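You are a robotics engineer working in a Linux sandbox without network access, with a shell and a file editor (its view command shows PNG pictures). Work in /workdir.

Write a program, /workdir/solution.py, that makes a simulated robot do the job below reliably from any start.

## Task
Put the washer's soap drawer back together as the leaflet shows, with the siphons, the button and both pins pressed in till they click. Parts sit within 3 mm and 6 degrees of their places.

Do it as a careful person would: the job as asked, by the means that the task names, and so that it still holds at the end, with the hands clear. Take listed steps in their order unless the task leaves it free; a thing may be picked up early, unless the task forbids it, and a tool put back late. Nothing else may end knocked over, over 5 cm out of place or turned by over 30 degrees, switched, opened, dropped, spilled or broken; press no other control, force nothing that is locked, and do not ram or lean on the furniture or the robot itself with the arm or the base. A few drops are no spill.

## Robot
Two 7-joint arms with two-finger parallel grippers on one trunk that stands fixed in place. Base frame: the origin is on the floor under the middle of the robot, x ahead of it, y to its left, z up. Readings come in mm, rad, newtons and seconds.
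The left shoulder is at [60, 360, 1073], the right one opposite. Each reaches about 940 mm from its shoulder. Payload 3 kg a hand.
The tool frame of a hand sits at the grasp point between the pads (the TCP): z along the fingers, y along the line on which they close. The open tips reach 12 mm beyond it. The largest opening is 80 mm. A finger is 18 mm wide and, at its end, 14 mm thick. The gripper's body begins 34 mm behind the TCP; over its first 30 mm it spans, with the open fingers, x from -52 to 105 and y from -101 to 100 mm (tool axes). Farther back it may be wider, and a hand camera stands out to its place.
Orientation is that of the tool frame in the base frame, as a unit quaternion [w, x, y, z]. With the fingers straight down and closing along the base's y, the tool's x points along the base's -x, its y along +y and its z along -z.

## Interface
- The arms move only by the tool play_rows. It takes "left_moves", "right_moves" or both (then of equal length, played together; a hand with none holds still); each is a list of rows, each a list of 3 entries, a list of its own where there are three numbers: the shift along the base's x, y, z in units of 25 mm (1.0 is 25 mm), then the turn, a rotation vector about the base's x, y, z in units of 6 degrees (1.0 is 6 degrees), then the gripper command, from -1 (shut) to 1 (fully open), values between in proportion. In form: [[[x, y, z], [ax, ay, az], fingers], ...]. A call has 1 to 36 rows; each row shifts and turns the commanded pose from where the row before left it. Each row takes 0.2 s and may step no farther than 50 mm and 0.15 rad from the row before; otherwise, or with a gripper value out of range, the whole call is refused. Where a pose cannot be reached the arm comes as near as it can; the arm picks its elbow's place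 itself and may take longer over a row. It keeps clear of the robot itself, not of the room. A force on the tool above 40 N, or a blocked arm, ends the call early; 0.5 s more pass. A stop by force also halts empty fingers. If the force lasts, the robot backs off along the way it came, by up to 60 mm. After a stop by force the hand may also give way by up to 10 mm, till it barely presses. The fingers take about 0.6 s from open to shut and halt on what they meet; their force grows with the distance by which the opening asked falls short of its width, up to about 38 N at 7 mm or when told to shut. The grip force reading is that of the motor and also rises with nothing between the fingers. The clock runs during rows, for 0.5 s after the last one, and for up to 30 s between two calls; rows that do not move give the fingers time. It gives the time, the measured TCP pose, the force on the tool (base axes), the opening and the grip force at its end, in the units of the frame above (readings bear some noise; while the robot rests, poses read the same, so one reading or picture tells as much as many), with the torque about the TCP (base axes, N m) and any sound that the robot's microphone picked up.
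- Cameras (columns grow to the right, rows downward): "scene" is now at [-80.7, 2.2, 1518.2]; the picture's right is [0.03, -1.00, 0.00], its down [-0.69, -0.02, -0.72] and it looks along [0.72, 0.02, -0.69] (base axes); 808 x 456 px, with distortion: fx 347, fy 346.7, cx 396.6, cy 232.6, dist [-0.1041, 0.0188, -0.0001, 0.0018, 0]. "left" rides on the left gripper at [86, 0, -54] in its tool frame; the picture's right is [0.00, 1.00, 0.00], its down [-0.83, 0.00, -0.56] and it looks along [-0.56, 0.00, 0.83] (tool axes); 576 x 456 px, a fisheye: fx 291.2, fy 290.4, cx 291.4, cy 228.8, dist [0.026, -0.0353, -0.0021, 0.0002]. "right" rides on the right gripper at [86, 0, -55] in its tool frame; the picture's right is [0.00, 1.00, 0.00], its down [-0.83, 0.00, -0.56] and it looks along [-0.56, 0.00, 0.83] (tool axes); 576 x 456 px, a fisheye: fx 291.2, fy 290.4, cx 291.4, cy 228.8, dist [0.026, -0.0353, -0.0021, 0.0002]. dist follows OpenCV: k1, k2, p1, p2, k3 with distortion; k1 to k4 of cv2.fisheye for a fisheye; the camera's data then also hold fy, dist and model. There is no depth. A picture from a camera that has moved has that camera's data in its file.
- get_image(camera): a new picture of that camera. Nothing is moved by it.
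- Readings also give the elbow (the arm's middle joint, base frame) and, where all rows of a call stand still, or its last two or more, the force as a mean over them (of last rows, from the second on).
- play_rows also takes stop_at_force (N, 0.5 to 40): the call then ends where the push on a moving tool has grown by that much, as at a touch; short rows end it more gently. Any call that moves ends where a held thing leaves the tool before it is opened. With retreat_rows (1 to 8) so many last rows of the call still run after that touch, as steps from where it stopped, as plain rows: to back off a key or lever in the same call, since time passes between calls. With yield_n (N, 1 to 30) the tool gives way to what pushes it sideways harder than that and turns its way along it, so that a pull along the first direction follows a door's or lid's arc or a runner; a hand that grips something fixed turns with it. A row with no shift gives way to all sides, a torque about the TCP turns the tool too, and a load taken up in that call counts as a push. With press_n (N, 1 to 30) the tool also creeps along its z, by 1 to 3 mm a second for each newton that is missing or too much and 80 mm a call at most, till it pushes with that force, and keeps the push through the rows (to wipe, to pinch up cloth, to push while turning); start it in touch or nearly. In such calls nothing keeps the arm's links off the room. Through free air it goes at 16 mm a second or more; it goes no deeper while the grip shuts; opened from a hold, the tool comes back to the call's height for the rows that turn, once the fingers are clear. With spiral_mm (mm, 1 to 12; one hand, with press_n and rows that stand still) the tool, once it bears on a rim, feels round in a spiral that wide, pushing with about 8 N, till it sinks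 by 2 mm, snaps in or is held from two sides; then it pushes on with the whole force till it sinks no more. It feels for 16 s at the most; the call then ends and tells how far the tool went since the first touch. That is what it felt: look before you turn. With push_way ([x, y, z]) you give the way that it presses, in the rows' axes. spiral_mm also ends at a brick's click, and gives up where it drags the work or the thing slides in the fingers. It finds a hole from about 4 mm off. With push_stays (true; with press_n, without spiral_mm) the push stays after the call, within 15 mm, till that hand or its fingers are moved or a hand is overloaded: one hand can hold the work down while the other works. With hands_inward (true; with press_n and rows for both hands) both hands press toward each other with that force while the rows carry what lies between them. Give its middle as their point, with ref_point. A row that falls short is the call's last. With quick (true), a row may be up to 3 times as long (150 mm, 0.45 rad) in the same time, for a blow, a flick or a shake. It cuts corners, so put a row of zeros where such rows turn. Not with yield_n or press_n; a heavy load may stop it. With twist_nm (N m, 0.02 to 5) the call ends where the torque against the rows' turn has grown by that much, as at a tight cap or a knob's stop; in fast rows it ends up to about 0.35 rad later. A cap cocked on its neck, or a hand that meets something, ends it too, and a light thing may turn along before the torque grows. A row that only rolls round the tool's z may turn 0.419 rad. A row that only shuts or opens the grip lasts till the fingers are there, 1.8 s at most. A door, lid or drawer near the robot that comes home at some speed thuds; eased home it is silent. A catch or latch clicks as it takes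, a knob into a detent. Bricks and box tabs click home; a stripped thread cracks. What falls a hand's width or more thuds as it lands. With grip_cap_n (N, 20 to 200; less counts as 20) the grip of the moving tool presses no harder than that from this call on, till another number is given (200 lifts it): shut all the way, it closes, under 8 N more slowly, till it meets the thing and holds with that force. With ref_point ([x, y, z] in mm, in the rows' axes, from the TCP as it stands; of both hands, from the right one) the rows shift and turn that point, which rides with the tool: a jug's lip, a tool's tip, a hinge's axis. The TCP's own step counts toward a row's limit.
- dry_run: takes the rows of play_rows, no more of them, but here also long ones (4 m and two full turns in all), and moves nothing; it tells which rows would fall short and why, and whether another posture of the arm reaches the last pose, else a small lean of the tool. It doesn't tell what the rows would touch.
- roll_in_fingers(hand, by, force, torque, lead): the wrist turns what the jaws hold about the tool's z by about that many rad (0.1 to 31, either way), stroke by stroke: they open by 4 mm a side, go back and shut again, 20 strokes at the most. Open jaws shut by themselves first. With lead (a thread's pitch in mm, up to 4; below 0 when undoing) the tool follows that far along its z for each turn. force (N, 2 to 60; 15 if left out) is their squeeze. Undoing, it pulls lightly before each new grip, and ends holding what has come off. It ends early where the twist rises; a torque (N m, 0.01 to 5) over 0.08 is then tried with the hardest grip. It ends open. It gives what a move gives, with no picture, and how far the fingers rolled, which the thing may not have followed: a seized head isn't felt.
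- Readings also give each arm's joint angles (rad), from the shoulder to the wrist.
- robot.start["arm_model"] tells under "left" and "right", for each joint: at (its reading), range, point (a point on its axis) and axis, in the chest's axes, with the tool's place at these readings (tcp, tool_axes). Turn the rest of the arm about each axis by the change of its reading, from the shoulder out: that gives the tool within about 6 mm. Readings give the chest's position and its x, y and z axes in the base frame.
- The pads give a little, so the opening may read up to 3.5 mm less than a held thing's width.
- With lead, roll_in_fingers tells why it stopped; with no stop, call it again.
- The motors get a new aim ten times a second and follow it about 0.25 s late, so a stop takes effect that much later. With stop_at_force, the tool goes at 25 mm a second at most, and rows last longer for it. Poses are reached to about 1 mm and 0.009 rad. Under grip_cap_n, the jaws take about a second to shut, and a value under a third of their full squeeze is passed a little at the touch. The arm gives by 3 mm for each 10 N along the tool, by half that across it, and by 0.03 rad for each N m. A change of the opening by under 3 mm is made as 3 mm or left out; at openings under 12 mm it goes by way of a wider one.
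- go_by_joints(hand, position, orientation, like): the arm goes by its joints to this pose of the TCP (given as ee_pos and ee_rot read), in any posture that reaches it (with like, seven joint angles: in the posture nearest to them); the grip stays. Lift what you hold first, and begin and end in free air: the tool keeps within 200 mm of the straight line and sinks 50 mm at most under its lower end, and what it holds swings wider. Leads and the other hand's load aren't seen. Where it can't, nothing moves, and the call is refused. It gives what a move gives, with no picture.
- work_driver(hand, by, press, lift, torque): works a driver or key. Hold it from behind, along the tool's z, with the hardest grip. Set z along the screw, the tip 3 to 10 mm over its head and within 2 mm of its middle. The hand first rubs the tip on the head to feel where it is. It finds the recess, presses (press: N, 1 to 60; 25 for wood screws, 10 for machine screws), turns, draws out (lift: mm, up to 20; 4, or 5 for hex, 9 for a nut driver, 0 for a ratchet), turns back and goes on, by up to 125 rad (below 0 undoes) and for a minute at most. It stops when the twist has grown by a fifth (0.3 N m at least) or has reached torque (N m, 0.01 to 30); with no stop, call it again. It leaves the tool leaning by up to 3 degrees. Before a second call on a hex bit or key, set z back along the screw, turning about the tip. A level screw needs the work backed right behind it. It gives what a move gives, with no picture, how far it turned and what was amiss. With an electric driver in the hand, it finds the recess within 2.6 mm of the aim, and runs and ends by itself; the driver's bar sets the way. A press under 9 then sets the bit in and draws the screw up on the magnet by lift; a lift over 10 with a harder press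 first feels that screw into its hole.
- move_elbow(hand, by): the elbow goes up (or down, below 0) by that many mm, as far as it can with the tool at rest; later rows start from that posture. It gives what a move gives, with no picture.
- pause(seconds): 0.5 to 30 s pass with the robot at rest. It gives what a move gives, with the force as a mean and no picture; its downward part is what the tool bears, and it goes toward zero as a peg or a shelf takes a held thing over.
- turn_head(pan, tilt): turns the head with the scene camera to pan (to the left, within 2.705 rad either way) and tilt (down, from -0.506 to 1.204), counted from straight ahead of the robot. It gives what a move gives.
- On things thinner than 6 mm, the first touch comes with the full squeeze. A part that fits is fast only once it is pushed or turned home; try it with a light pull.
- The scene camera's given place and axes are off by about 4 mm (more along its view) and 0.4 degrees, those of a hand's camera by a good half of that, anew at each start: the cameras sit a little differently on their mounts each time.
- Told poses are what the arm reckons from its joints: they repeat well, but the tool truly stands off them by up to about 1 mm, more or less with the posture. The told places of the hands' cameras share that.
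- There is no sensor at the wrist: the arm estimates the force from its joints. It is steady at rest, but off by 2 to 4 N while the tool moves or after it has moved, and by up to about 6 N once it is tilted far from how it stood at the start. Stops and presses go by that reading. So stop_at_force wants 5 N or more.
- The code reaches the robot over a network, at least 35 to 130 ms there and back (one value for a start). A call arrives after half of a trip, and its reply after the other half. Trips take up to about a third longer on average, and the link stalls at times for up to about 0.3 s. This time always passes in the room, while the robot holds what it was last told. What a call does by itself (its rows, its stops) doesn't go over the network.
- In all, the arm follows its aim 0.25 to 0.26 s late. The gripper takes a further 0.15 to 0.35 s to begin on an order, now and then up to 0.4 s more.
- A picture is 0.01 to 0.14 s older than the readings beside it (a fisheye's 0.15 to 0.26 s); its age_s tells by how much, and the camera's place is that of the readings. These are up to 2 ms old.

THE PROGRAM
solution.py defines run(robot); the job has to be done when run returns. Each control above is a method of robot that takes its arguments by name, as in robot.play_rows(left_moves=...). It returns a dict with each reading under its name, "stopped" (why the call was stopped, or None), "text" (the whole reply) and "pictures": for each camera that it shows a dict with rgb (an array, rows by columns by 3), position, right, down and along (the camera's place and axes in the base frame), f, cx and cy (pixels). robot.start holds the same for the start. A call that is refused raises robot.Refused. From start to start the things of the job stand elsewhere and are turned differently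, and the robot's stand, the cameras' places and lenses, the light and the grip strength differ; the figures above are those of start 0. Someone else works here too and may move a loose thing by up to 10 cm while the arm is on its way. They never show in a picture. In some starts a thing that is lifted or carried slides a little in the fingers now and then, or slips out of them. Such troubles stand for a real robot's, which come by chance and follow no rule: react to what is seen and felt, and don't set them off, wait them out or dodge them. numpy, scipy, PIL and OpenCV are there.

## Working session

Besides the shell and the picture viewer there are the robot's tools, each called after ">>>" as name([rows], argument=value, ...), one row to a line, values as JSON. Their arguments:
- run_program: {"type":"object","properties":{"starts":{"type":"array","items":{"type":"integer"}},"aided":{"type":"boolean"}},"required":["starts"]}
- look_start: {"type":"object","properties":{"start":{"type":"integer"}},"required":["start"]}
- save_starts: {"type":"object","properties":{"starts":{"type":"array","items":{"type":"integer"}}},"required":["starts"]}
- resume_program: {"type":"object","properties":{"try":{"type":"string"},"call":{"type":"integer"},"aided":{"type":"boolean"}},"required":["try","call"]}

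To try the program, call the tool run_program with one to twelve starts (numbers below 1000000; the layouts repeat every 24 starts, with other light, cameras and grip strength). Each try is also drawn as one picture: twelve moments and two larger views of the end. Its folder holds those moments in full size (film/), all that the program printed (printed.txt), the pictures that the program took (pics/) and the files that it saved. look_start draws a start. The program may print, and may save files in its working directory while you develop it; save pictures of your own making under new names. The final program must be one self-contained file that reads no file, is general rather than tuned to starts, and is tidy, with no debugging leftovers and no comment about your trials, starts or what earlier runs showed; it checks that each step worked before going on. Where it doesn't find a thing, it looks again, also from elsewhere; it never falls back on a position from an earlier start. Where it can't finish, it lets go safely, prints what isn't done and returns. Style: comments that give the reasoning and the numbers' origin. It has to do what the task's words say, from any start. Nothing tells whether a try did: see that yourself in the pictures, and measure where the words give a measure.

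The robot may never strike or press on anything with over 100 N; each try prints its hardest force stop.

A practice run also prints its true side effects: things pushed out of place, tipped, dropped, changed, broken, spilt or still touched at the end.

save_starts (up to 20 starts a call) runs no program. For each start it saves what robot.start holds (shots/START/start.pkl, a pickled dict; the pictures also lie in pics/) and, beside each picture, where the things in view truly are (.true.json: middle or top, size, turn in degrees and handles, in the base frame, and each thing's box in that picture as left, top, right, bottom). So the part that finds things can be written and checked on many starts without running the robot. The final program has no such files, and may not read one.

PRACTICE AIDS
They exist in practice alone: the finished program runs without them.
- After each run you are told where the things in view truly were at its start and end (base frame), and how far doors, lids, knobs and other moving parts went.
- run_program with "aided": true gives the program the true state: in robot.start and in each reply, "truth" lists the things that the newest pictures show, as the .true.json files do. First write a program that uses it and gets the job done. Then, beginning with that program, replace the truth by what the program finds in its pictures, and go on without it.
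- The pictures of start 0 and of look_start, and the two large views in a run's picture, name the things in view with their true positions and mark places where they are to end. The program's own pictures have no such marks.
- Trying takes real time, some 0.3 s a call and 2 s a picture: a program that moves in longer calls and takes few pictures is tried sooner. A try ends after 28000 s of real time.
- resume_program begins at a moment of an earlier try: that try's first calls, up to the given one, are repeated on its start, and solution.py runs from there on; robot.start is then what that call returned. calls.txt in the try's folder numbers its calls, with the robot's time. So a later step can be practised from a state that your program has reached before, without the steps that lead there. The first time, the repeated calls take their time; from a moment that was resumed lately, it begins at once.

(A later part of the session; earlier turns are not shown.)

```bash
cd /workdir && cat lg.sh; ls runs/033_start91 | head; cut -c1-220 runs/033_start91/log.txt | awk -F'[][]' '$2>=170 && $2<=250' | head -90
```

```text
#!/bin/bash
# short view of a log
grep -E "INJECT|AGAIN|TROUBLE|FAILED|INSPECT|sunk|pushed|\] way|snapped False" runs/$1*/log.txt | grep -v "slipped out" | sed 's/array//g; s/[()]//g; s/  */ /g' | cut -c1-170 | awk -v m=${2:-3} '{k=$2 $3 ($4 ~ /^v[0-9]/ ? "" : $4) ($2=="TROUBLE" ? $5 $6 : ""); c[k]++; if (c[k]<=m) print}'
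again_v023.pkl
again_v052.pkl
calls.txt
cp_bleachcup.pkl
cp_bleachsiphon.pkl
cp_body.pkl
cp_button.pkl
cp_cover.pkl
cp_divider.pkl
cp_firstpin.pkl
[171] locate body v037 0.92 0.93/510 [ 0.3 -0.6 -0.   0.   0.  -0. ]
[171] load softener cup v038 0.83/228 [-0.2  0.  -0.   0.  -0.  -0.8] 9.0
[173] locate body v039 0.89 0.90/525 [-0.5  0.   0.9  0.   0.  -0.1]
[173] load softener cup v040 0.82/227 [-0.2  0.  -0.   0.  -0.  -0.5] 9.0
[175] down [-0.4  0.  53.8 -0.1 -0.2 -0.1] F [-1.6 -0.6  0.8] 9.0
[178] down [-0.3  0.  -0.2 -0.1 -0.1  0.3] F [ 0.  -0.2  1.9] 9.0
[181] SEATED softener cup true []
[181] == checkpoint bleach siphon
[183] travel right 804 2.0 0.1 [-0.4  0.5  0.5  2.3 -0.5  0.5  1.7]
[184] locate bleach siphon v041 0.96 0.99/104 [ 0.1  0.2  0.7  0.1 -0.  -0. ]
[189] grasp bleach siphon 53.8 54.0
[191] travel right 798 1.3 0.3 [-1.1  0.9  1.   2.3 -1.3  0.7 -2.1]
[192] load bleach siphon v042 0.85/96 [-0.6 -0.   1.5  0.1  1.5  0.2] 53.8
[196] locate bleach siphon v043 0.88 0.94/104 [ 0.1  0.3  0.6 -0.5  0.   0. ]
[197] travel right 804 1.3 0.2 [-1.   0.6  0.9  2.4 -1.   0.6 -0.7]
[198] locate bleach siphon v044 0.93 0.96/106 [ 0.  -0.1  0.4 -0.1 -0.   0. ]
[203] grasp bleach siphon 16.8 18.0
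[205] travel right 813 0.6 0.4 [-0.9  1.1  1.2  2.2 -0.7  0.4 -0.9]
[206] load bleach siphon v045 0.99/75 [-0.1 -0.   0.3 -0.   0.8 -0.3] 16.8
[209] meet [-0.3 -0.2 -1.1  0.   0.1 -0.1]
[210] grasp bleach siphon 21.3 23.0
[213] tilt bleach siphon v046 0.90/99 [ 0.2  0.3  1.  -0.  -0.  -0. ]
[215] travel right 931 1.0 0.1 [-2.6  0.9  2.2  2.6 -0.7  1.3  0.1]
[217] locate body v047 0.94 0.95/566 [0.5 0.2 0.2 0.  0.  0.1]
[217] load bleach siphon v048 0.81/88 [-0.  -0.   1.5  0.   0.  -0. ] 21.3
[219] locate body v049 0.96 0.97/624 [-0.4 -0.2  0.   0.   0.  -0. ]
[219] load bleach siphon v050 0.77/88 [-0.   0.   1.5  0.   0.  -0. ] 21.3
[221] down [ 0.1  0.3 32.3 -0.1 -0.1  0.1] F [-0.2 -1.5  0.7] 21.3
[224] down [ 0.1 -0.1  1.2 -0.2  0.1  0.1] F [-2.5 -0.9  6.9] 21.3
[225] press [-0.   0.   5.2  0.  -0.   0. ] F [-3.6 -1.4 10.6] 21.3
[226] press [ 0.   0.   5.1 -0.  -0.   0. ] F [-4.3 -0.7 14.3] 21.3
[227] press [ 0.  0.  5. -0. -0.  0.] F [-5.  -0.4 18. ] 21.3
[228] press [ 0.   0.   4.9 -0.  -0.   0. ] F [-4.6  0.4 21.3] 21.3
[229] press [ 0.   0.   4.9 -0.   0.   0. ] F [-5.4  0.8 23.1] 21.3
[230]    >> heard: snap
[230] press [ 0.   0.   3.7 -0.  -0.   0. ] F [-6.3  2.3 25.2] 21.3
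[233] snapped True
[233] SEATED bleach siphon true []
[233] == checkpoint softener siphon
[234] unwind right 0 [-2.6  0.9  2.2  2.6 -0.7  1.3  0.1]
[238] locate softener siphon v051 0.96 0.96/104 [ 0.1  0.2  0.8  0.4 -0.  -0. ]
[238] TROUBLE the front was not where it had been
[239] travel right 802 0.8 0.3 [-0.4  0.5  0.8  1.9 -0.5  0.9 -3. ]
[246] AGAIN front v052 0.88 [ 663.1 -235.7  771.5] tilt 118 in body [-144.7  325.9   31.5] true []
[248] locate softener siphon v056 0.96 0.97/105 [ 0.   0.   0.1  0.1 -0.  -0. ]
```

```bash
cd /workdir && cut -c1-220 runs/033_start98/log.txt | awk -F'[][]' '$2>=55 && $2<=150' | head -90
```

```text
[55] SEATED divider true []
[55] == checkpoint gate
[56] travel left 857 1.0 0.2 [-0.7  0.7  1.   2.1 -0.8  0.8 -0.8]
[57] locate gate v009 0.83 0.85/88 [-0.5 -0.5 -0.5  0.2  0.5 -0.4]
[62] grasp gate 31.2 32.0
[64] travel left 840 1.3 0.4 [-0.2  0.8  0.7  1.6 -0.6  1.   0.4]
[65] locate body v010 0.94 0.95/307 [ 0.2 -0.3 -0.8  0.   0.   0.1]
[65] load gate v011 0.98/140 [-0.6  0.   0.3  0.   0.8 -0.1] 31.2
[67] locate body v012 0.97 0.97/322 [-0.1  0.6 -0.9  0.   0.   0.1]
[67] load gate v013 0.99/141 [-0.5 -0.   0.3  0.   0.7 -0. ] 31.2
[69] down [-0.6  0.3 54.1 -0.4 -0.  -0. ] F [-1.1  0.6  1.3] 31.2
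[72] down [-0.2  0.7  0.1 -0.1  0.  -0. ] F [0.  0.5 4.5] 31.2
[75] SEATED gate true []
[75] == checkpoint strainer
[77] locate strainer v014 0.88 0.89/88 [ 0.3 -1.3 -0.6 -0.2  0.5 -0. ]
[82] grasp strainer 25.0 26.0
[85] locate body v015 0.94 0.95/292 [ 0.4 -0.8 -0.6  0.   0.  -0. ]
[85] load strainer v016 0.97/146 [-1.   0.   3.6  0.1  0.3 -0. ] 25.0
[87] locate body v017 0.96 0.96/304 [-0.2  0.5 -0.   0.   0.   0. ]
[87] load strainer v018 0.63/144 [ 0.5  0.   0.2  0.  -3.3 -0. ] 25.0
[87] miss [-1.4 -1.   2.6  0.2  3.3 -0.4]
[89] locate body v019 0.95 0.95/301 [-0.4  0.  -0.2  0.   0.  -0. ]
[89] load strainer v020 0.77/146 [ 0.   0.  -1.4  0.2 -2.  -0.1] 25.0
[89] miss [ 0.1  0.   2.1 -0.1 -1.2  0.2]
[91] locate body v021 0.96 0.96/303 [ 0.4 -0.2  0.   0.   0.   0.2]
[91] load strainer v022 0.78/147 [-0.2 -0.  -2.2  0.2 -1.3 -0.1] 25.0
[93] down [ 0.8 -0.1 53.6  0.3  0.1 -0.1] F [-1.1  0.5  0.9] 25.0
[96]    >> stopped in row 5 (left hand): felt
[96] down [-0.  -0.   4.7  0.3  0.1 -0.1] F [0.6 1.3 0.8] 25.0
[98] locate body v023 0.95 0.95/302 [ 1.5  0.1 -0.5  0.   0.  -0.2]
[98] load strainer v024 0.77/146 [-0.1  0.  -1.6  0.2 -1.6  0. ] 25.0
[100] down [ 1.9 -0.1 53.8 -0.2 -0.1 -0.1] F [-0.8 -0.6  1.3] 25.0
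[103]    >> stopped in row 5 (left hand): felt
[103] down [-0.5 -0.4  4.8 -0.1 -0.2  0.4] F [0.1 0.5 1.7] 25.0
[105] locate body v025 0.95 0.95/303 [ 0.9 -0.4 -0.2  0.   0.  -0.5]
[105] load strainer v026 0.79/149 [-0.3  0.  -2.7  0.3 -1.2 -0.2] 25.0
[107] down [ 1.7  0.6 54.9 -0.2  0.  -0. ] F [-0.5  0.7  1.8] 25.0
[110]    >> stopped in row 5 (left hand): felt
[110] down [-0.2  0.3  5.3  0.2 -0.   0.1] F [-0.8  1.4  1. ] 25.0
[112] locate body v027 0.96 0.96/304 [ 1.3 -0.5 -0.5  0.   0.  -0.5]
[112] load strainer v028 0.79/150 [-0.3  0.  -2.7  0.2 -1.3  0. ] 25.0
[114] down [ 1.3 -0.1 54.6 -0.4  0.1 -0.2] F [ 0.5 -0.8  0.2] 25.0
[117]    >> stopped in row 5 (left hand): felt
[117] down [-0.7  0.   5.5  0.1  0.1 -0. ] F [-1.3 -1.2  0.4] 25.0
[118] TROUBLE the strainer does not go into its place
[120] locate body v029 0.94 0.94/291 [ 1.4 -0.2 -0.6  0.   0.  -0.1]
[120] load strainer v030 0.97/145 [-0.7  0.   3.3  0.2 -0.1 -0.1] 25.0
[122] locate body v031 0.96 0.96/305 [-0.6 -0.5 -0.7  0.   0.  -0. ]
[122] load strainer v032 0.77/146 [ 0.2  0.  -1.3  0.2 -2.6  0.1] 25.0
[122] miss [-0.9  0.   5.2 -0.3  2.5  0. ]
[124] locate body v033 0.97 0.97/304 [ 0.3 -0.2 -0.8  0.   0.   0. ]
[124] load strainer v034 0.76/147 [-0.2  0.  -2.4  0.3 -1.6  0. ] 25.0
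[126] down [ 1.2 -0.  54.6 -0.1  0.4 -0. ] F [-2.2  0.8 -0.8] 25.0
[129]    >> stopped in row 5 (left hand): felt
[129] down [-0.8 -0.   5.8  0.1 -0.1 -0. ] F [ 0.  -1.1 -0.1] 25.0
[131] locate body v035 0.96 0.96/301 [ 0.8  0.7 -0.5  0.   0.  -0.1]
[131] load strainer v036 0.80/147 [-0.8 -0.   3.4  0.3 -0.3  0.1] 25.0
[131] miss [ 1.6 -0.9 -4.5 -0.1 -1.1  0.1]
[133] locate body v037 0.96 0.96/307 [-0.3  0.3 -0.2  0.   0.  -0.1]
[133] load strainer v038 0.82/145 [-0.8  0.   3.4  0.3 -0.4  0. ] 25.0
[135] down [ 0.6  0.4 54.5  0.  -0.1  0.3] F [-1.   0.4  0.4] 25.0
[138] down [-0.6  0.5 -0.2  0.  -0.1  0.3] F [-1.2  0.9  0.7] 25.0
[141] SEATED strainer true []
[141] == checkpoint bleach cup
[143] travel right 828 0.8 0.3 [-1.5 -0.9  2.4  1.6  0.7  0.9 -1.3]
[144] locate bleach cup v039 0.95 0.99/285 [ 2.4  2.  -0.1  0.   0.  -0.3]
[149] grasp bleach cup 8.6 10
[150] unwind right 0 [-1.6 -1.   2.5  1.5  0.7  0.9 -1.3]
```

```bash
cd /workdir && cat sv.py; python sv.py 033_start91 1 3 41 42 43 44 45 46 51 52 53; cat runs/033_start91/calls.txt | sed -n 180,240p | cut -c1-200
```

```text
from dev import *
# sv.py run scale cols n1 n2 ... : draw kept views
def kept(run,n):
    f=glob.glob(f'/workdir/runs/{run}*/v{int(n):03d}_*.pkl')[0]; p,tool,mount,op,white,items,others=pickle.load(open(f,'rb')); p['rgb']=cv2.imdecode(p['rgb'],1)
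    v=View(p,tool,mount,op,white); v.label=os.path.basename(f)[:-4]; return v,items,others
if __name__=='__main__':
    ims=[]
    for n in sys.argv[4:]:
        run,n=n.split(':') if ':' in n else (sys.argv[1],n)
        v,items,others=kept(run,n.rstrip('rc')); ims.append(draw(v,[] if n[-1]=='r' else [(SHAPES[a],b) for a,b,c in items],float(sys.argv[2]),others,label=v.label,crop=n[-1]=='c'))
    tile(ims,int(sys.argv[3]),'tmp/a.png')
180 333.5 s play_rows
181 333.6 s get_image
182 338.8 s play_rows
183 342.4 s play_rows
184 342.5 s get_image
185 344.1 s play_rows
186 345.4 s play_rows
187 347.6 s play_rows
188 348.8 s play_rows
189 350.8 s play_rows
190 352.0 s play_rows
191 359.4 s play_rows
192 359.5 s get_image
193 361.8 s play_rows
194 363.6 s play_rows
195 365.2 s play_rows
196 365.3 s get_image
197 369.3 s play_rows
198 369.4 s get_image
199 371.3 s play_rows
200 372.5 s play_rows
201 374.8 s play_rows
202 376.0 s play_rows
203 378.0 s play_rows
204 379.2 s play_rows
205 383.9 s play_rows
206 384.0 s get_image
207 388.9 s play_rows
208 390.3 s play_rows
209 393.5 s play_rows
210 395.5 s play_rows
211 397.4 s play_rows
212 398.6 s play_rows
213 398.7 s get_image
214 400.1 s play_rows
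215 403.8 s play_rows
216 408.8 s play_rows
217 408.9 s get_image
218 411.0 s play_rows
219 411.1 s get_image
220 413.3 s play_rows
221 414.1 s play_rows
222 416.1 s play_rows
223 417.9 s play_rows
224 419.6 s play_rows
225 420.8 s play_rows
226 421.9 s play_rows
227 423.2 s play_rows
228 424.4 s play_rows
229 425.6 s play_rows
230 426.8 s play_rows
231 428.2 s play_rows
232 430.0 s play_rows
233 431.6 s play_rows
234 435.7 s play_rows
235 438.2 s play_rows
236 442.9 s go_by_joints
237 446.7 s play_rows
238 446.8 s get_image
239 452.7 s play_rows
240 452.8 s get_image
```

View /workdir/tmp/a.png

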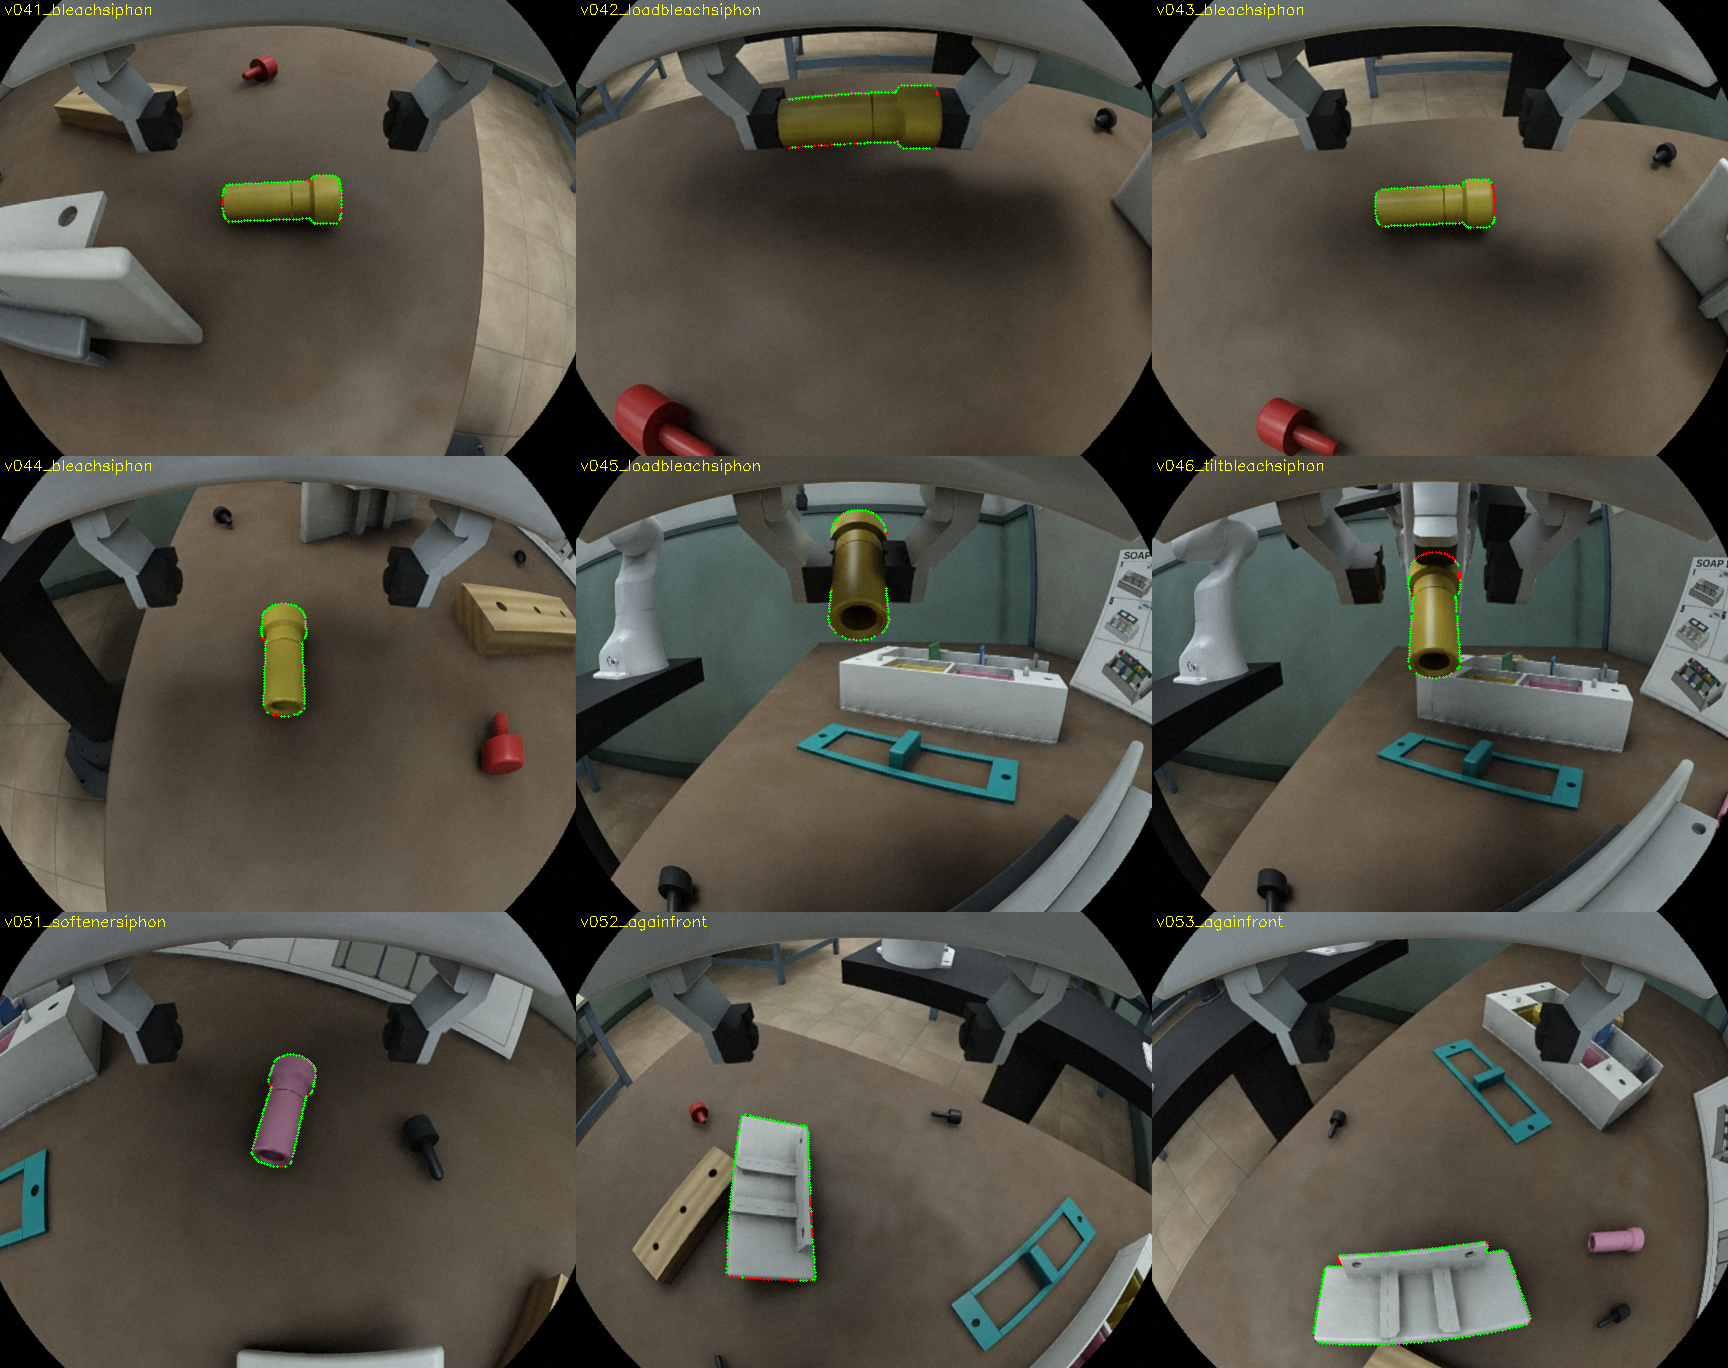

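```bash
cd /workdir && ls runs/033_start91 runs/033_start91/film | head -150 | tr '\n' ' '; cat src/d_arm.py; cat x7.py xa.py | head -120
```

```text
runs/033_start91: again_v023.pkl again_v052.pkl calls.txt cp_bleachcup.pkl cp_bleachsiphon.pkl cp_body.pkl cp_button.pkl cp_cover.pkl cp_divider.pkl cp_firstpin.pkl cp_front.pkl cp_gate.pkl cp_secondpin.pkl cp_softenercup.pkl cp_softenersiphon.pkl cp_strainer.pkl end.pkl film film.png log.txt pics printed.txt solution.py v001_cover.pkl v002_loadcover.pkl v003_cover.pkl v004_body.pkl v005_loadbody.pkl v006_body.pkl v007_divider.pkl v008_body.pkl v009_loaddivider.pkl v010_body.pkl v011_loaddivider.pkl v012_gate.pkl v013_body.pkl v014_loadgate.pkl v015_body.pkl v016_loadgate.pkl v017_strainer.pkl v018_body.pkl v019_loadstrainer.pkl v020_body.pkl v021_loadstrainer.pkl v022_bleachcup.pkl v023_againbleachcup.pkl v024_againbleachcup.pkl v025_againbleachcup.pkl v026_againbleachcup.pkl v027_bleachcup.pkl v028_body.pkl v029_loadbleachcup.pkl v030_body.pkl v031_loadbleachcup.pkl v032_softenercup.pkl v033_loadsoftenercup.pkl v034_loadsoftenercup.pkl v035_softenercup.pkl v036_softenercup.pkl v037_body.pkl v038_loadsoftenercup.pkl v039_body.pkl v040_loadsoftenercup.pkl v041_bleachsiphon.pkl v042_loadbleachsiphon.pkl v043_bleachsiphon.pkl v044_bleachsiphon.pkl v045_loadbleachsiphon.pkl v046_tiltbleachsiphon.pkl v047_body.pkl v048_loadbleachsiphon.pkl v049_body.pkl v050_loadbleachsiphon.pkl v051_softenersiphon.pkl v052_againfront.pkl v053_againfront.pkl v054_againfront.pkl v055_againfront.pkl v056_softenersiphon.pkl v057_loadsoftenersiphon.pkl v058_tiltsoftenersiphon.pkl v059_body.pkl v060_loadsoftenersiphon.pkl v061_body.pkl v062_loadsoftenersiphon.pkl v063_cover.pkl v064_body.pkl v065_loadcover.pkl v066_body.pkl v067_loadcover.pkl v068_button.pkl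 v069_loadbutton.pkl v070_tiltbutton.pkl v071_body.pkl v072_loadbutton.pkl v073_body.pkl v074_loadbutton.pkl v075_front.pkl v076_loadfront.pkl v077_body.pkl v078_loadfront.pkl v079_body.pkl v080_loadfront.pkl v081_firstpin.pkl v082_loadfirstpin.pkl v083_tiltfirstpin.pkl v084_body.pkl v085_loadfirstpin.pkl v086_body.pkl v087_loadfirstpin.pkl v088_secondpin.pkl v089_loadsecondpin.pkl v090_tiltsecondpin.pkl v091_body.pkl v092_loadsecondpin.pkl v093_body.pkl v094_loadsecondpin.pkl v095_end.pkl v096_end.pkl v097_end.pkl v098_end.pkl  runs/033_start91/film: 00_0s.png 01_34s.png 02_88s.png 03_114s.png 04_150s.png 05_213s.png 06_279s.png 07_389s.png 08_485s.png 09_607s.png 10_834s.png 11_891s.png # ---------------------------------------------------------------------- arms

DOWN = np.diag([-1., 1, -1, 1])     # fingers down, the camera on the robot's side


class Trouble(Exception):
    """A step did not work out; the message says what was seen or felt."""


class Stuck(Exception):
    """No way is left to go on."""


class Lost(Trouble):
    """The fingers no longer hold the part; place is where it was held last."""

    def __init__(self, name, place):
        super().__init__(f'the {name} slipped out of the fingers')
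        self.name, self.place = name, place


def facing(x, y, z, way, back=0.):
    """A tool pose whose camera looks along the heading way, the fingers tilted back toward it."""
    return shift(x, y, z) @ turn(Z, way) @ turn(Y, back) @ DOWN


def posture(side, poses):
    """Shoulder-to-wrist distance and joints 5 to 7 (rad) with the elbow up. side is 1 for the
    left arm, -1 for the right. The link lengths are those of the robot's arm model."""
    poses = np.reshape(poses, (-1, 4, 4))
    upper, lower, bend = np.hypot(316, 82.5), np.hypot(384, 82.5), np.arctan2(82.5, 384)
    z = poses[:, :3, 2]
    flange = poses[:, :3, 3] - 207 * z - [60, 360 * side, 1073]
    square = lambda v, to: unit(v - dot(v, to)[:, None] * to)
    link = square(flange, z)
    for _ in range(6):   # the 88 mm wrist link and the forearm depend on each other
        wrist = flange - 88 * link
        reach = np.linalg.norm(wrist, axis=1)
        out, d = unit(wrist), np.clip(reach, 150, upper + lower - .01)
        up = square(Z, out)
        dip = bend + np.arccos((lower ** 2 + d ** 2 - upper ** 2) / (2 * lower * d))
        forearm = out * np.cos(dip)[:, None] - up * np.sin(dip)[:, None]
        link = unit(link + 2 * square(forearm, z))
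    between = lambda a, b, axis: np.arctan2(dot(np.cross(a, b), axis), dot(a, b))
    elbow_axis, wrist_axis = np.cross(up, out), np.cross(link, z)
    q7 = -side * between(wrist_axis, poses[:, :3, 1], z)
    return (reach, -side * between(elbow_axis, wrist_axis, forearm),
            np.arctan2(dot(forearm, link), dot(forearm, z)), (q7 + 1.25 * np.pi) % (2 * np.pi) - 1.25 * np.pi)


def within_reach(side, poses, spare=0.):
    """The arm stretches to 719 mm. The joint ranges are the arm model's less about 0.3 rad,
    since the arm picks its elbow's place itself."""
    reach, q5, q6, q7 = posture(side, poses)
    return ((reach < 715 - spare) & (reach > 260) & (np.abs(q5) < 2.3) & (q6 > -.1) & (q6 < 2.7)
            & (q7 > -3.35) & (q7 < 1.8))


def line(A, B, turns=0, step=45., twist=8.):
    """Poses from A to B: the fingers swing the short way while the tool rolls about them."""
    tilt = swing(A[:3, 2], B[:3, 2])
    roll = heading((inverse(turn(tilt, 1.) @ A) @ B)[:3, 0]) + 360 * turns
    n = int(np.ceil(max(1, apart(A, B) / step, np.hypot(np.linalg.norm(tilt), roll) / twist)))
    s = np.linspace(0, 1, n + 1)[:, None]
    poses = np.tile(np.eye(4), (n + 1, 1, 1))
    poses[:, :3, :3] = (Rotation.from_rotvec(s * np.radians(tilt)) * Rotation.from_matrix(A[:3, :3])
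                        * Rotation.from_rotvec(s * np.radians(roll) * Z)).as_matrix()
    poses[:, :3, 3] = A[:3, 3] + s * (B - A)[:3, 3]
    return poses


class Arm:
    def __init__(self, robot, readings, name):
        self.robot, self.readings, self.name = robot, readings, name
        self.side = 1 if name == 'left' else -1
        self.aim, self.asked = self.pose, 80.   # the commanded pose and opening
        self.white = np.array([0, 0, 4.7])
        self.mount = None
        self.load = None
        self.snapped = False   # a catch was heard since this was last cleared

    def calibrate(self, picture):
        """The camera sits a few mm off its told place. The finger pads in its picture show by
        how much, and right where it matters."""
        told = shift(*picture['position'])
        told[:3, :3] = Rotation.from_matrix(np.array([picture[k] for k in ('right', 'down', 'along')]).T).as_matrix()
        self.mount = inverse(self.pose) @ told
        result = fit([self.view(picture)], pad_shape(self.reading('opening')), self.pose, free=FIXED,
                     reach=7, mount_free=(3, 3, 4, .05, .05, .3))
        self.mount = self.mount @ result.mount
        return result.share

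    def reading(self, what):
        return self.readings[self.name + '_' + what]

    @property
    def pose(self):
        T = shift(*self.reading('ee_pos'))
        T[:3, :3] = Rotation.from_quat(np.roll(self.reading('ee_rot'), -1)).as_matrix()
        return T

    def play(self, poses, **options):
        """Run from the commanded pose through these poses, a row each. Returns the last reply."""
        for i in range(0, len(poses), 36):
            path = np.array([self.aim, *poses[i:i + 36]])
            turns = Rotation.from_matrix(path[1:, :3, :3] @ path[:-1, :3, :3].transpose(0, 2, 1)).as_rotvec()
            rows = [[(s / 25).tolist(), (np.degrees(t) / 6).tolist(), self.asked / 40 - 1]
                    for s, t in zip(np.diff(path[:, :3, 3], axis=0), turns)]
            reply = self.robot.play_rows(**{self.name + '_moves': rows}, **options)
            self.readings.update(reply)
            self.aim = path[-1]
            self.snapped |= 'snap' in reply['text']
            if reply['stopped']:   # the reply says where that leaves the commanded pose
                self.aim = self.pose
                if "row's line" in reply['text']:
                    fine = np.vstack([line(A, B, step=.1) for A, B in zip(path, path[1:])])
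                    self.aim = min(fine, key=lambda T: apart(T, self.aim))
                break
        self.check_grip(reply)
        return reply

    def check_grip(self, reply):
        if self.load and ('left the tool' in reply['text'] or self.reading('opening') < .5 * self.load.grip.width):
            (name, grip, pose), self.load = self.load, None
            lost = Lost(name, apply(self.pose @ pose, SHAPES[name].middle))
            self.fingers(grip.opening)   # or they would drag what is left between them
            self.move(drawn_back(self.aim, 40), step=10)
            raise lost

    def way(self, A, B, **pace):
        """The line from A to B that keeps the last joint farthest inside its range."""
        best = None
        for turns in (0, -1, 1):
            poses = line(A, B, turns, **pace)
            q7 = np.unwrap(posture(self.side, poses)[3])
            excess = max(0, q7[1:].max() - 2.05, -3.62 - q7[1:].min())
            if best is None or excess < best[0] - .05:
                best = excess, poses[1:]
            if not excess:
                break
        return best[1]

    def move(self, *goals, step=45., twist=8., rest=0, **options):
        poses, here = [], self.aim
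        for goal in goals:
            poses += list(self.way(here, goal, step=step, twist=twist))
            here = goal
        return self.play(poses + [here] * rest, **options)

    def feel(self, goal, step=2., force=7.):
        """Go straight to the goal in short rows unless the tool meets something; True if it did not.
        A stop comes 0.25 s late, which at 2 mm a row adds 2.5 mm, or 8 N."""
        return not self.move(goal, step=step, twist=1.5, stop_at_force=force)['stopped']

    def sync(self, share=1.):
        """Long moves leave the tool a mm or so off its aim. At rest in free air, count on from
        where it is. Each landing scatters by 0.4 mm, so fine work takes only a share of the error."""
        self.aim = self.aim @ nudge(share * offset(inverse(self.aim) @ self.pose))

    def unwind(self):
        """With the upper arm near upright, joints 1 and 3 can wind against each other till one is
        at its end. Straight ahead of the shoulder they can turn back with the tool almost at rest."""
        pose = facing(520, 360 * self.side, 1060, 0)
        self.move(up(self.aim, max(0, 1000 - self.aim[2, 3])), pose, rest=1)
        orientation = np.roll(Rotation.from_matrix(pose[:3, :3]).as_quat(), 1)
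        with contextlib.suppress(self.robot.Refused):   # the arm is of use as it stands, too
            self.readings.update(self.robot.go_by_joints(
                hand=self.name, position=pose[:3, 3].tolist(), orientation=orientation.tolist(),
                like=[0, -.1, 0, 2.25, 0, 1, 0]))
        self.sync()

    def fingers(self, opening, rows=3):
        self.asked = float(np.clip(opening, 0, 80))
        self.play([self.aim] * rows)
        return self.reading('opening')

    def view(self, picture):
        return View(picture, self.pose, self.mount, self.reading('opening'), self.white)

    def look(self):
        return self.view(self.robot.get_image(camera=self.name)['pictures'][self.name])

    def balance(self, views):
        """Take the camera's colour cast from the bench, which fills most of these views' middle."""
        grid = np.array(list(itertools.product(range(560, 860, 10), range(-350, 351, 10), [BENCH])))
        log = np.log(np.vstack([v.sample(v.rgb, v.project(grid)[None])[0][v.sees(grid)] for v in views]) + 4)
        tones = np.c_[log[:, [0, 2]] - log[:, 1:2], log.mean(1)]
        usual = np.linalg.norm(tones[:, :2] - np.median(tones[:, :2], 0), axis=1) < .1
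        self.white[:] = np.median(tones[usual], 0) - np.r_[BENCH_CHROMA, 0]
        for view in views:
            view.maps.clear()


_run=run; _install=Job.install
def install(job,n):
    Arm.busy=lambda a: job.other(a).load is not None
    checkpoint(job,n)
    try: _install(job,n)
    except Exception: log('FAILED',traceback.format_exc()[-300:]); raise
Job.install=install
def run(robot):
    seed=int(sum(robot.start['left_ee_pos'])*10)+SEED
    if DROPS: inject(np.random.default_rng(seed).permutation(DROPS)[:NDROP],seed)
    _run(Counting(robot))
DROPS=[]; SEED=0
```

```bash
cd /workdir && cat src/f_plan.py
```

```text
# ------------------------------------------------------------------ planning

# What a hand holds: the part, the grip and the part's pose in the tool frame.
Load = namedtuple('Load', 'name grip pose')
# An arm and a grip to take a thing with.
Way = namedtuple('Way', 'arm grip')
# How a part changes hands: the giver's tool pose, the taker's grip and the turn about the part's axis to it.
Meeting = namedtuple('Meeting', 'tool grip roll')
# How a thing gets to another place on the bench.
Move = namedtuple('Move', 'name arm grip goal')


def can_hold(arm, tools, opening, terrain, spare=0.):
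    """True for tool poses that point down, are within reach and leave the hand clear."""
    ok = tools[:, 2, 2] < -.7
    if ok.any():
        ok[ok] = within_reach(arm.side, tools[ok], spare)
        ok[ok] = terrain.gap(tools[ok], hand_skin(round(opening))) > 0
    return ok


def distance_to(box, frames, points):
    """For each level frame the least distance, seen from above, from the points to a box in it."""
    local = (points[None, :, :2] - frames[:, None, :2, 3]) @ frames[:, :2, :2]
    return np.linalg.norm(local - np.clip(local, box[:2, 0], box[:2, 1]), axis=-1).min(1)


def bounds(points):
    return np.c_[points.min(0), points.max(0)]


class Scene:
    """What is known of the things, and the choice of grips and places."""

    def __init__(self, arms):
        self.arms = arms
        self.at = {}        # poses of the things on the bench
        self.seated = {}    # poses of the fitted parts in the body's frame
        self.loose = set()  # those of them that have not clicked yet
        self.missing = {}   # where to look for the things whose pose is not known
        self.misses = []    # the tool poses of picks that failed
        self.area = None    # the bench, as far as things were seen to stand on it

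    def pose(self, name):
        return self.at['body'] @ self.seated[name] if name in self.seated else self.at[name]

    def standing(self, *but):
        """The names of the things that are not in a hand."""
        carried = self.holder and self.holder.load.name == 'body'
        return [n for n in [*self.at, *self.seated] if n not in but and not (carried and (n == 'body' or n in self.seated))]

    def solids(self, *but):
        return [(SHAPES[n].boxes, self.pose(n)) for n in self.standing(*but)]

    def walls(self, *but):
        return [(SHAPES[n].walls, self.pose(n)) for n in self.standing(*but)]

    @property
    def holder(self):
        return next((arm for arm in self.arms if arm.load), None)

    def other(self, arm):
        return self.arms[self.arms[0] is arm]

    def put(self, name, pose):
        """Note a thing's place, without the height error of the arm that saw it if it stands as usual."""
        self.missing.pop(name, None)
        self.at[name] = pose
        if not self.astray(name):
            self.at[name] = self.lowered(name)

    def lowered(self, name):
        return SHAPES[name].grounded(self.at[name], BENCH + 6 * (SHAPES[name].kind == 'plate'))

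    def astray(self, name):
        """True unless the part is on the bench, or a plate in the block, and the usual way up."""
        T = self.at[name]
        return name in SEATS and (angle(T[2, :3], SHAPES[name].rests[0][2, :3]) > 5 or apart(T, self.lowered(name)) > 2.5)

    def footprint(self, name):
        """Points round the thing's outline as seen from above."""
        hull = cv2.convexHull(apply(self.at[name], SHAPES[name].points)[:, :2].astype(np.float32))[:, 0]
        return along_line(np.c_[np.vstack([hull, hull[:1]]), np.zeros(len(hull) + 1)], 8)[0]

    def spots(self, name, now, step, twist):
        """Poses all over the bench for a thing lying as it does at now, and how far each keeps
        from the rim of the known area."""
        shape = SHAPES[name]
        grid = [np.arange(lo, hi, step) for lo, hi in self.area[:2]]
        turns = [turn(Z, t) @ shift(*-apply(now, shape.middle)[:2]) @ now for t in np.arange(0, 360, twist)]
        poses = (np.array([shift(*p) for p in itertools.product(*grid)])[:, None] @ turns).reshape(-1, 4, 4)
        p = corners(bounds(shape.points)) @ poses[:, :2, :3].transpose(0, 2, 1) + poses[:, None, :2, 3]
        inside = np.minimum(p - self.area[:2, 0], self.area[:2, 1] - p).min((1, 2))
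        return poses[inside > 10], inside[inside > 10]

    def roomy_spots(self, name, now, keep_clear=None):
        """The free ones among the spots, those with most room round them and near to now first."""
        shape = SHAPES[name]
        poses, inside = self.spots(name, now, 25, 30)
        level = shift(*-apply(now, shape.middle)[:2]) @ now
        outline, frames = bounds(apply(level, shape.points)), poses @ inverse(level)
        room = distance_to(outline, frames, np.vstack([self.footprint(n) for n in self.at if n != name]))
        ok = (room > 15) & (Terrain(self.solids(name)).gap(poses, shape.middle[None]) > 0)
        if keep_clear is not None:
            ok &= distance_to(outline, frames, keep_clear) > 25
        cost = (np.linalg.norm(frames[:, :2, 3] - apply(now, shape.middle)[:2], axis=1) / 8
                - np.minimum(room, 90) - np.minimum(inside, 50))
        return poses[ok][np.argsort(cost[ok])]

    def seat_choices(self, name, arm, grip, terrain):
        """The poses in the body in which this arm can fit the part with this grip."""
        poses = np.array(SEATS[name].poses)
        goals = self.at['body'] @ poses
        return poses[can_hold(arm, goals @ grip.pose, grip.width + 6, terrain)
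                     & (terrain.gap(goals, skin(SHAPES[name].boxes)) > -1)]

    def seat_terrain(self, name, *but):
        return Terrain(self.solids('body', name, *self.seated, *but))

    def setters(self, name, *but):
        """The arms and grips that can fit the part."""
        terrain = self.seat_terrain(name, *but)
        return [Way(arm, grip) for grip in GRIPS[name] if grip.use == 'seat' for arm in self.arms
                if len(self.seat_choices(name, arm, grip, terrain))]

    def ways(self, name, *but):
        """Every way to pick the part up that ends in its seat, wherever it may lie."""
        direct = self.setters(name, *but)
        return direct + [Way(arm, grip) for grip in GRIPS[name] if grip.use == 'pass'
                         for arm in self.arms if any(way.arm is not arm for way in direct)]

    def untried_first(self, name, ways):
        """A grip counts as tried if one near it, closing on the same line, has failed. Twice is enough."""
        tools = [self.at[name] @ way.grip.entry for way in ways]
        misses = [sum(apart(tool, T) < 15 and abs(tool[:3, 1] @ T[:3, 1]) > .9 for T in self.misses) for tool in tools]
        return [ways[i] for i in np.argsort(misses, kind='stable') if misses[i] < 2]

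    def way(self, name):
        """The plainest way from where the part lies, or None."""
        if self.astray(name):
            return self.way_from_anywhere(name)
        terrain = Terrain(self.solids(name))
        for way in self.untried_first(name, self.ways(name)):
            if can_hold(way.arm, self.at[name][None] @ way.grip.entry, way.grip.opening, terrain)[0]:
                return way

    def open_ways(self, name, ways=None, *but):
        """Yields those of the ways, by default of all pinches, that can get at a part that fell."""
        terrain, T = Terrain(self.walls(name, *but), 2), self.at[name]
        if ways is None:
            ways = [Way(arm, grip) for grip in pinches(SHAPES[name], T) for arm in self.arms]
        for arm, grip in self.untried_first(name, ways):
            if can_hold(arm, np.array([drawn_back(T @ grip.entry, mm) for mm in (0, 15, 30)]), grip.opening, terrain).all():
                yield Way(arm, grip)

    def way_from_anywhere(self, name):
        """For a part that fell: the grip that fits it, else one that the other hand can take it
        from, else any by which it can be laid down in the open."""
        setters = self.setters(name)
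        passing = (way for way in self.open_ways(name)
                   if self.meeting(way.arm, Load(name, way.grip, inverse(way.grip.pose)), setters))
        return next(itertools.chain(self.open_ways(name, setters), passing, self.open_ways(name)), None)

    def meeting(self, giver, load, setters):
        """How the other hand can take the load with a grip that fits it, or None. A lying peg is
        best taken across the giver's grip, for then the two pairs of pads square it both ways."""
        grips = [way.grip for way in setters if way.arm is not giver and np.allclose(way.grip.entry, way.grip.pose)]
        for roll in [turn(Z, t) for t in ((90, 0, 45, 135) if SHAPES[load.name].kind == 'peg' else (0,))]:
            for lean in sorted({abs(grip.lean) for grip in grips}):
                found = [(cost, Meeting(tool, grip, roll)) for grip in grips if abs(grip.lean) == lean
                         and hands_clear(load.grip, grip, load.pose @ roll @ grip.pose)
                         for cost, tool in self.meeting_place(giver, load.pose @ roll @ grip.pose)]
                if found:
                    return min(found, key=lambda f: f[0])[1]

    def meeting_place(self, giver, taken):
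        """Yields the cost and pose of the giver's tool, if there is one, that lets the other tool
        stand at taken in its frame: each wrist on its own side, low over a free part of the bench."""
        wrists = np.array([-250 * Z, apply(taken, -250 * Z)])
        left = giver.side * unit(wrists[0] - wrists[1])
        ahead = unit(np.cross(left, wrists.mean(0) + 1))
        frame = np.eye(4)
        frame[:3, :3] = ahead, left, np.cross(ahead, left)
        terrain = Terrain(self.solids(), 15)
        places = np.array(list(itertools.product(range(420, 681, 20), range(-240, 241, 30), range(820, 971, 25))))
        below = places[:, 2] - terrain.above(places[:, None] + circle(0, 0, 0, 40, 12)).min(1)
        cost = (places[:, 2] + 3 * below + 3 * np.maximum(0, self.area[0, 0] + 90 - places[:, 0])
                + np.abs(places[:, 1]) / 8 + np.linalg.norm(places - giver.aim[:3, 3], axis=1) / 6)
        turns = [turn(Y, t) @ frame for t in range(0, 360, 30)]
        turns = [R for R in turns if max(R[2, 2], (R @ taken)[2, 2]) < .2]
        tools = np.array([shift(*p) for p in places])[:, None] @ turns
        tools, cost = tools.reshape(-1, 4, 4), np.repeat(cost, len(turns))
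        ok = np.ones(len(tools), bool)
        for side, poses in ((giver.side, tools), (-giver.side, tools @ taken), (-giver.side, tools @ drawn_back(taken, 100))):
            ok &= within_reach(side, poses, 20)
            cost = cost + 200 * poses[:, 2, 2] + 10 * np.abs(posture(side, poses)[3] + .8)
        stances = np.array([drawn_back(T, mm) for T in (np.eye(4), taken) for mm in (0, 50, 100)])   # coming and going
        for i in np.flatnonzero(ok)[np.argsort(cost[ok])]:
            if terrain.gap(tools[i] @ stances, hand_skin(30)).min() > 15:
                yield cost[i], tools[i]
                return

    def detour(self, arm, goal, clear):
        """Up to two stops, turned as the goal is, that take a small part round the body and not across
        it. The bays are deeper than the fingers are long, so a part must not fall into one, nor off
        the bench: a row over either counts tenfold. clear tells the poses that have room."""
        if not arm.load or SHAPES[arm.load.name].kind not in ('plate', 'cup', 'peg'):
            return []
        middle, body = apply(arm.load.pose, SHAPES[arm.load.name].middle), self.at['body']
        ring = apply(body, along_line(window(-170, 180, -125, 125, 0), 50)[0])
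        stops = np.array([shift(*(p - apply(goal, middle))[:2]) @ goal for p in ring])
        stops = [goal, *stops[within_reach(arm.side, stops, 10) & clear(stops)]]

        def cost(A, B):
            path = np.linspace(apply(A, middle), apply(B, middle), 20)
            over = (np.abs(apply(inverse(body), path)) < BODY + 30)[:, :2].all(1)
            at_edge = ramp(path[:, 0] - self.area[0, 0], 90, -30)   # a part that falls may bounce some 100 mm
            return max(apart(A, B) / 35, twisted(A, B) / 8) * (1 + 9 * np.maximum(over, at_edge).mean())

        first, last = np.array([(cost(arm.aim, T), cost(T, goal)) for T in stops]).T
        between = np.array([[cost(A, B) + (A is not B) for B in stops] for A in stops])
        i, j = np.unravel_index(np.argmin(first[:, None] + between + last), between.shape)
        return [stops[k] for k in dict.fromkeys((i, j)) if k]

    def lifts(self, name, *but):
        """The arms and grips that can lift the thing where it lies."""
        terrain = Terrain(self.solids(name, *but))
        return [way for way in self.untried_first(name, [Way(arm, grip) for grip in GRIPS[name] for arm in self.arms])
                if can_hold(way.arm, self.at[name][None] @ way.grip.entry, way.grip.opening, terrain)[0]]

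    def carries(self, name, poses, *but, pinch=False):
        """Moves to those of the poses that one grip can both start from and end at, in their order."""
        terrain = Terrain(self.solids(name, *but))
        lifts = list(itertools.islice(self.open_ways(name) if pinch else self.lifts(name, *but), 12))
        for i in range(0, len(poses) if lifts else 0, 40):
            for arm, grip in lifts:
                ok = can_hold(arm, up(poses[i:i + 40] @ grip.pose, 3 * pinch), grip.opening, terrain, 10)
                if ok.any():
                    yield Move(name, arm, grip, poses[i + ok.argmax()])

    def move_aside(self, name, keep_clear=None, pinch=False):
        """A move to a roomy place from which the part can go on to its seat, or None. With
        keep_clear, getting off those points is enough."""
        poses, terrain = self.roomy_spots(name, self.at[name], keep_clear), Terrain(self.solids(name))
        onward = np.zeros(len(poses), bool)
        for way in self.ways(name):
            if np.allclose(way.grip.entry, way.grip.pose) and not way.grip.lean:
                onward[~onward] = can_hold(way.arm, poses[~onward] @ way.grip.pose, way.grip.opening + 10, terrain, 30)
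        move = next(self.carries(name, poses[onward], pinch=pinch), None)
        return move if move or keep_clear is None else next(self.carries(name, poses), None)

    def body_costs(self, poses, spare):
        """For each pose of the body, about how many extra moves the parts' reach would call for."""
        cost = np.zeros(len(poses))
        for name in SEATS.keys() & self.at.keys():
            kind, place = SHAPES[name].kind, self.at[name][:2, 3]
            fits = {arm: np.any([within_reach(arm.side, poses @ pose @ grip.pose, spare) for pose in SEATS[name].poses
                                 for grip in GRIPS[name][:2 // len(SEATS[name].poses)]], 0) for arm in self.arms}
            lifters = {a for a in self.arms if a.side * place[1] >= 0 or np.hypot(*place - (60, 360 * a.side)) < 770}
            setters = [a for a in self.arms if (lifters - {a} if kind == 'peg' else a in lifters)]
            cost += np.where(np.any([fits[a] for a in setters], 0), 0,
                             np.where(np.any(list(fits.values()), 0) & (kind != 'plate'), 1.5, 100))
        return cost

    def body_moves(self, shun=None):
        """The moves that bring the body to a place where the hands can fit all that is left; none
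        if it stands well, unless it is to make room for the part shun. A move counts 1, and a
        thing that stands close part of one."""
        now = self.at['body']
        poses = self.spots('body', now, 20, 15)[0]
        poses = np.vstack([now[None], poses[(np.abs(poses[:, 1, 3]) < 260) & (poses[:, 0, 3] < 780)]])
        shifts = np.linalg.norm((poses - now)[:, :3, 3], axis=1)
        cost = self.body_costs(poses, 25) + 1 + shifts / 500 + 100 * (shifts < 30) * bool(shun)
        cost[0] = 100 if shun else self.body_costs(now[None], 5)[0]
        least, blocks = np.r_[4, np.full(len(poses) - 1, 15)], {}
        for name in self.at.keys() - {'body'}:
            kind = SHAPES[name].kind
            length = 147 if kind == 'stand' or 'pin' in name else 122   # these are still there when the front is on
            gap = distance_to(np.array([(-115, length), (-70, 70)]), poses, self.footprint(name))
            blocks[name] = gap < least
            cost += np.where(blocks[name], 100 if kind in ('stand', 'plate') else 1.5,
                             .6 * ramp(gap, 100 if kind == 'peg' else 45, 15))
            cost += 5 * ramp(gap, 110, 15) * (name == shun)
        for i in np.argsort(cost)[:150]:
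            if cost[i] > 99:
                break
            if i == 0:
                return []
            blockers = [n for n in sorted(blocks) if blocks[n][i]]
            last = next(self.carries('body', poses[i:i + 1], *blockers), None)
            if last:
                trial, moves = copy.copy(self), []
                for name in blockers:
                    moves.append(trial.move_aside(name, apply(poses[i], skin([[(-125, 150), (-80, 80), (0, 1)]], 15))))
                    trial.at = {**trial.at, name: moves[-1].goal} if moves[-1] else trial.at
                if all(moves):
                    return moves + [last]
        raise Stuck('no place was found for the body that both hands can work at')

    def freeing_moves(self, name):
        """Moves that should open a way for a part that has none: its own, a neighbour's or the body's."""
        astray, seatable = self.astray(name), self.ways(name)
        if not astray and seatable and (move := self.move_aside(name)):
            return [move]
        places = [apply(T, SHAPES[name].middle) for T in (self.at[name], self.at['body'] @ SEATS[name].poses[0])]
        places = places[:1] if astray else places
        around = np.vstack([p + circle(0, 0, 0, r) for p in places for r in (1, 50, 100)])
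        movable = [n for n in self.at if n in GRIPS and n != name and SHAPES[n].kind != 'plate'
                   and distance_to(np.zeros((2, 2)), np.array([shift(*p) for p in places]), self.footprint(n)).min() < 200]
        movable.sort(key=lambda n: n == 'body')
        body_in_way = not seatable
        for group in [*itertools.combinations(movable, 1), *itertools.combinations(movable, 2)]:
            gone = [*group, *(self.seated if 'body' in group else ())]
            if any(self.open_ways(name, None, *gone)) if astray else self.ways(name, *gone) and self.lifts(name, *gone):
                for other in group:
                    if other != 'body' and (move := self.move_aside(other, around)):
                        return [move]
                if 'body' in group:
                    body_in_way = True
                    break
        inside = (np.abs(apply(inverse(self.at['body']), places[0])) < BODY)[:2].all()
        if body_in_way and not inside:
            return self.body_moves(name)
        if not astray and (move := self.move_aside(name, pinch=True)):
            return [move]
        raise Stuck(f'the {name} lies where the fingers cannot get at it')
```

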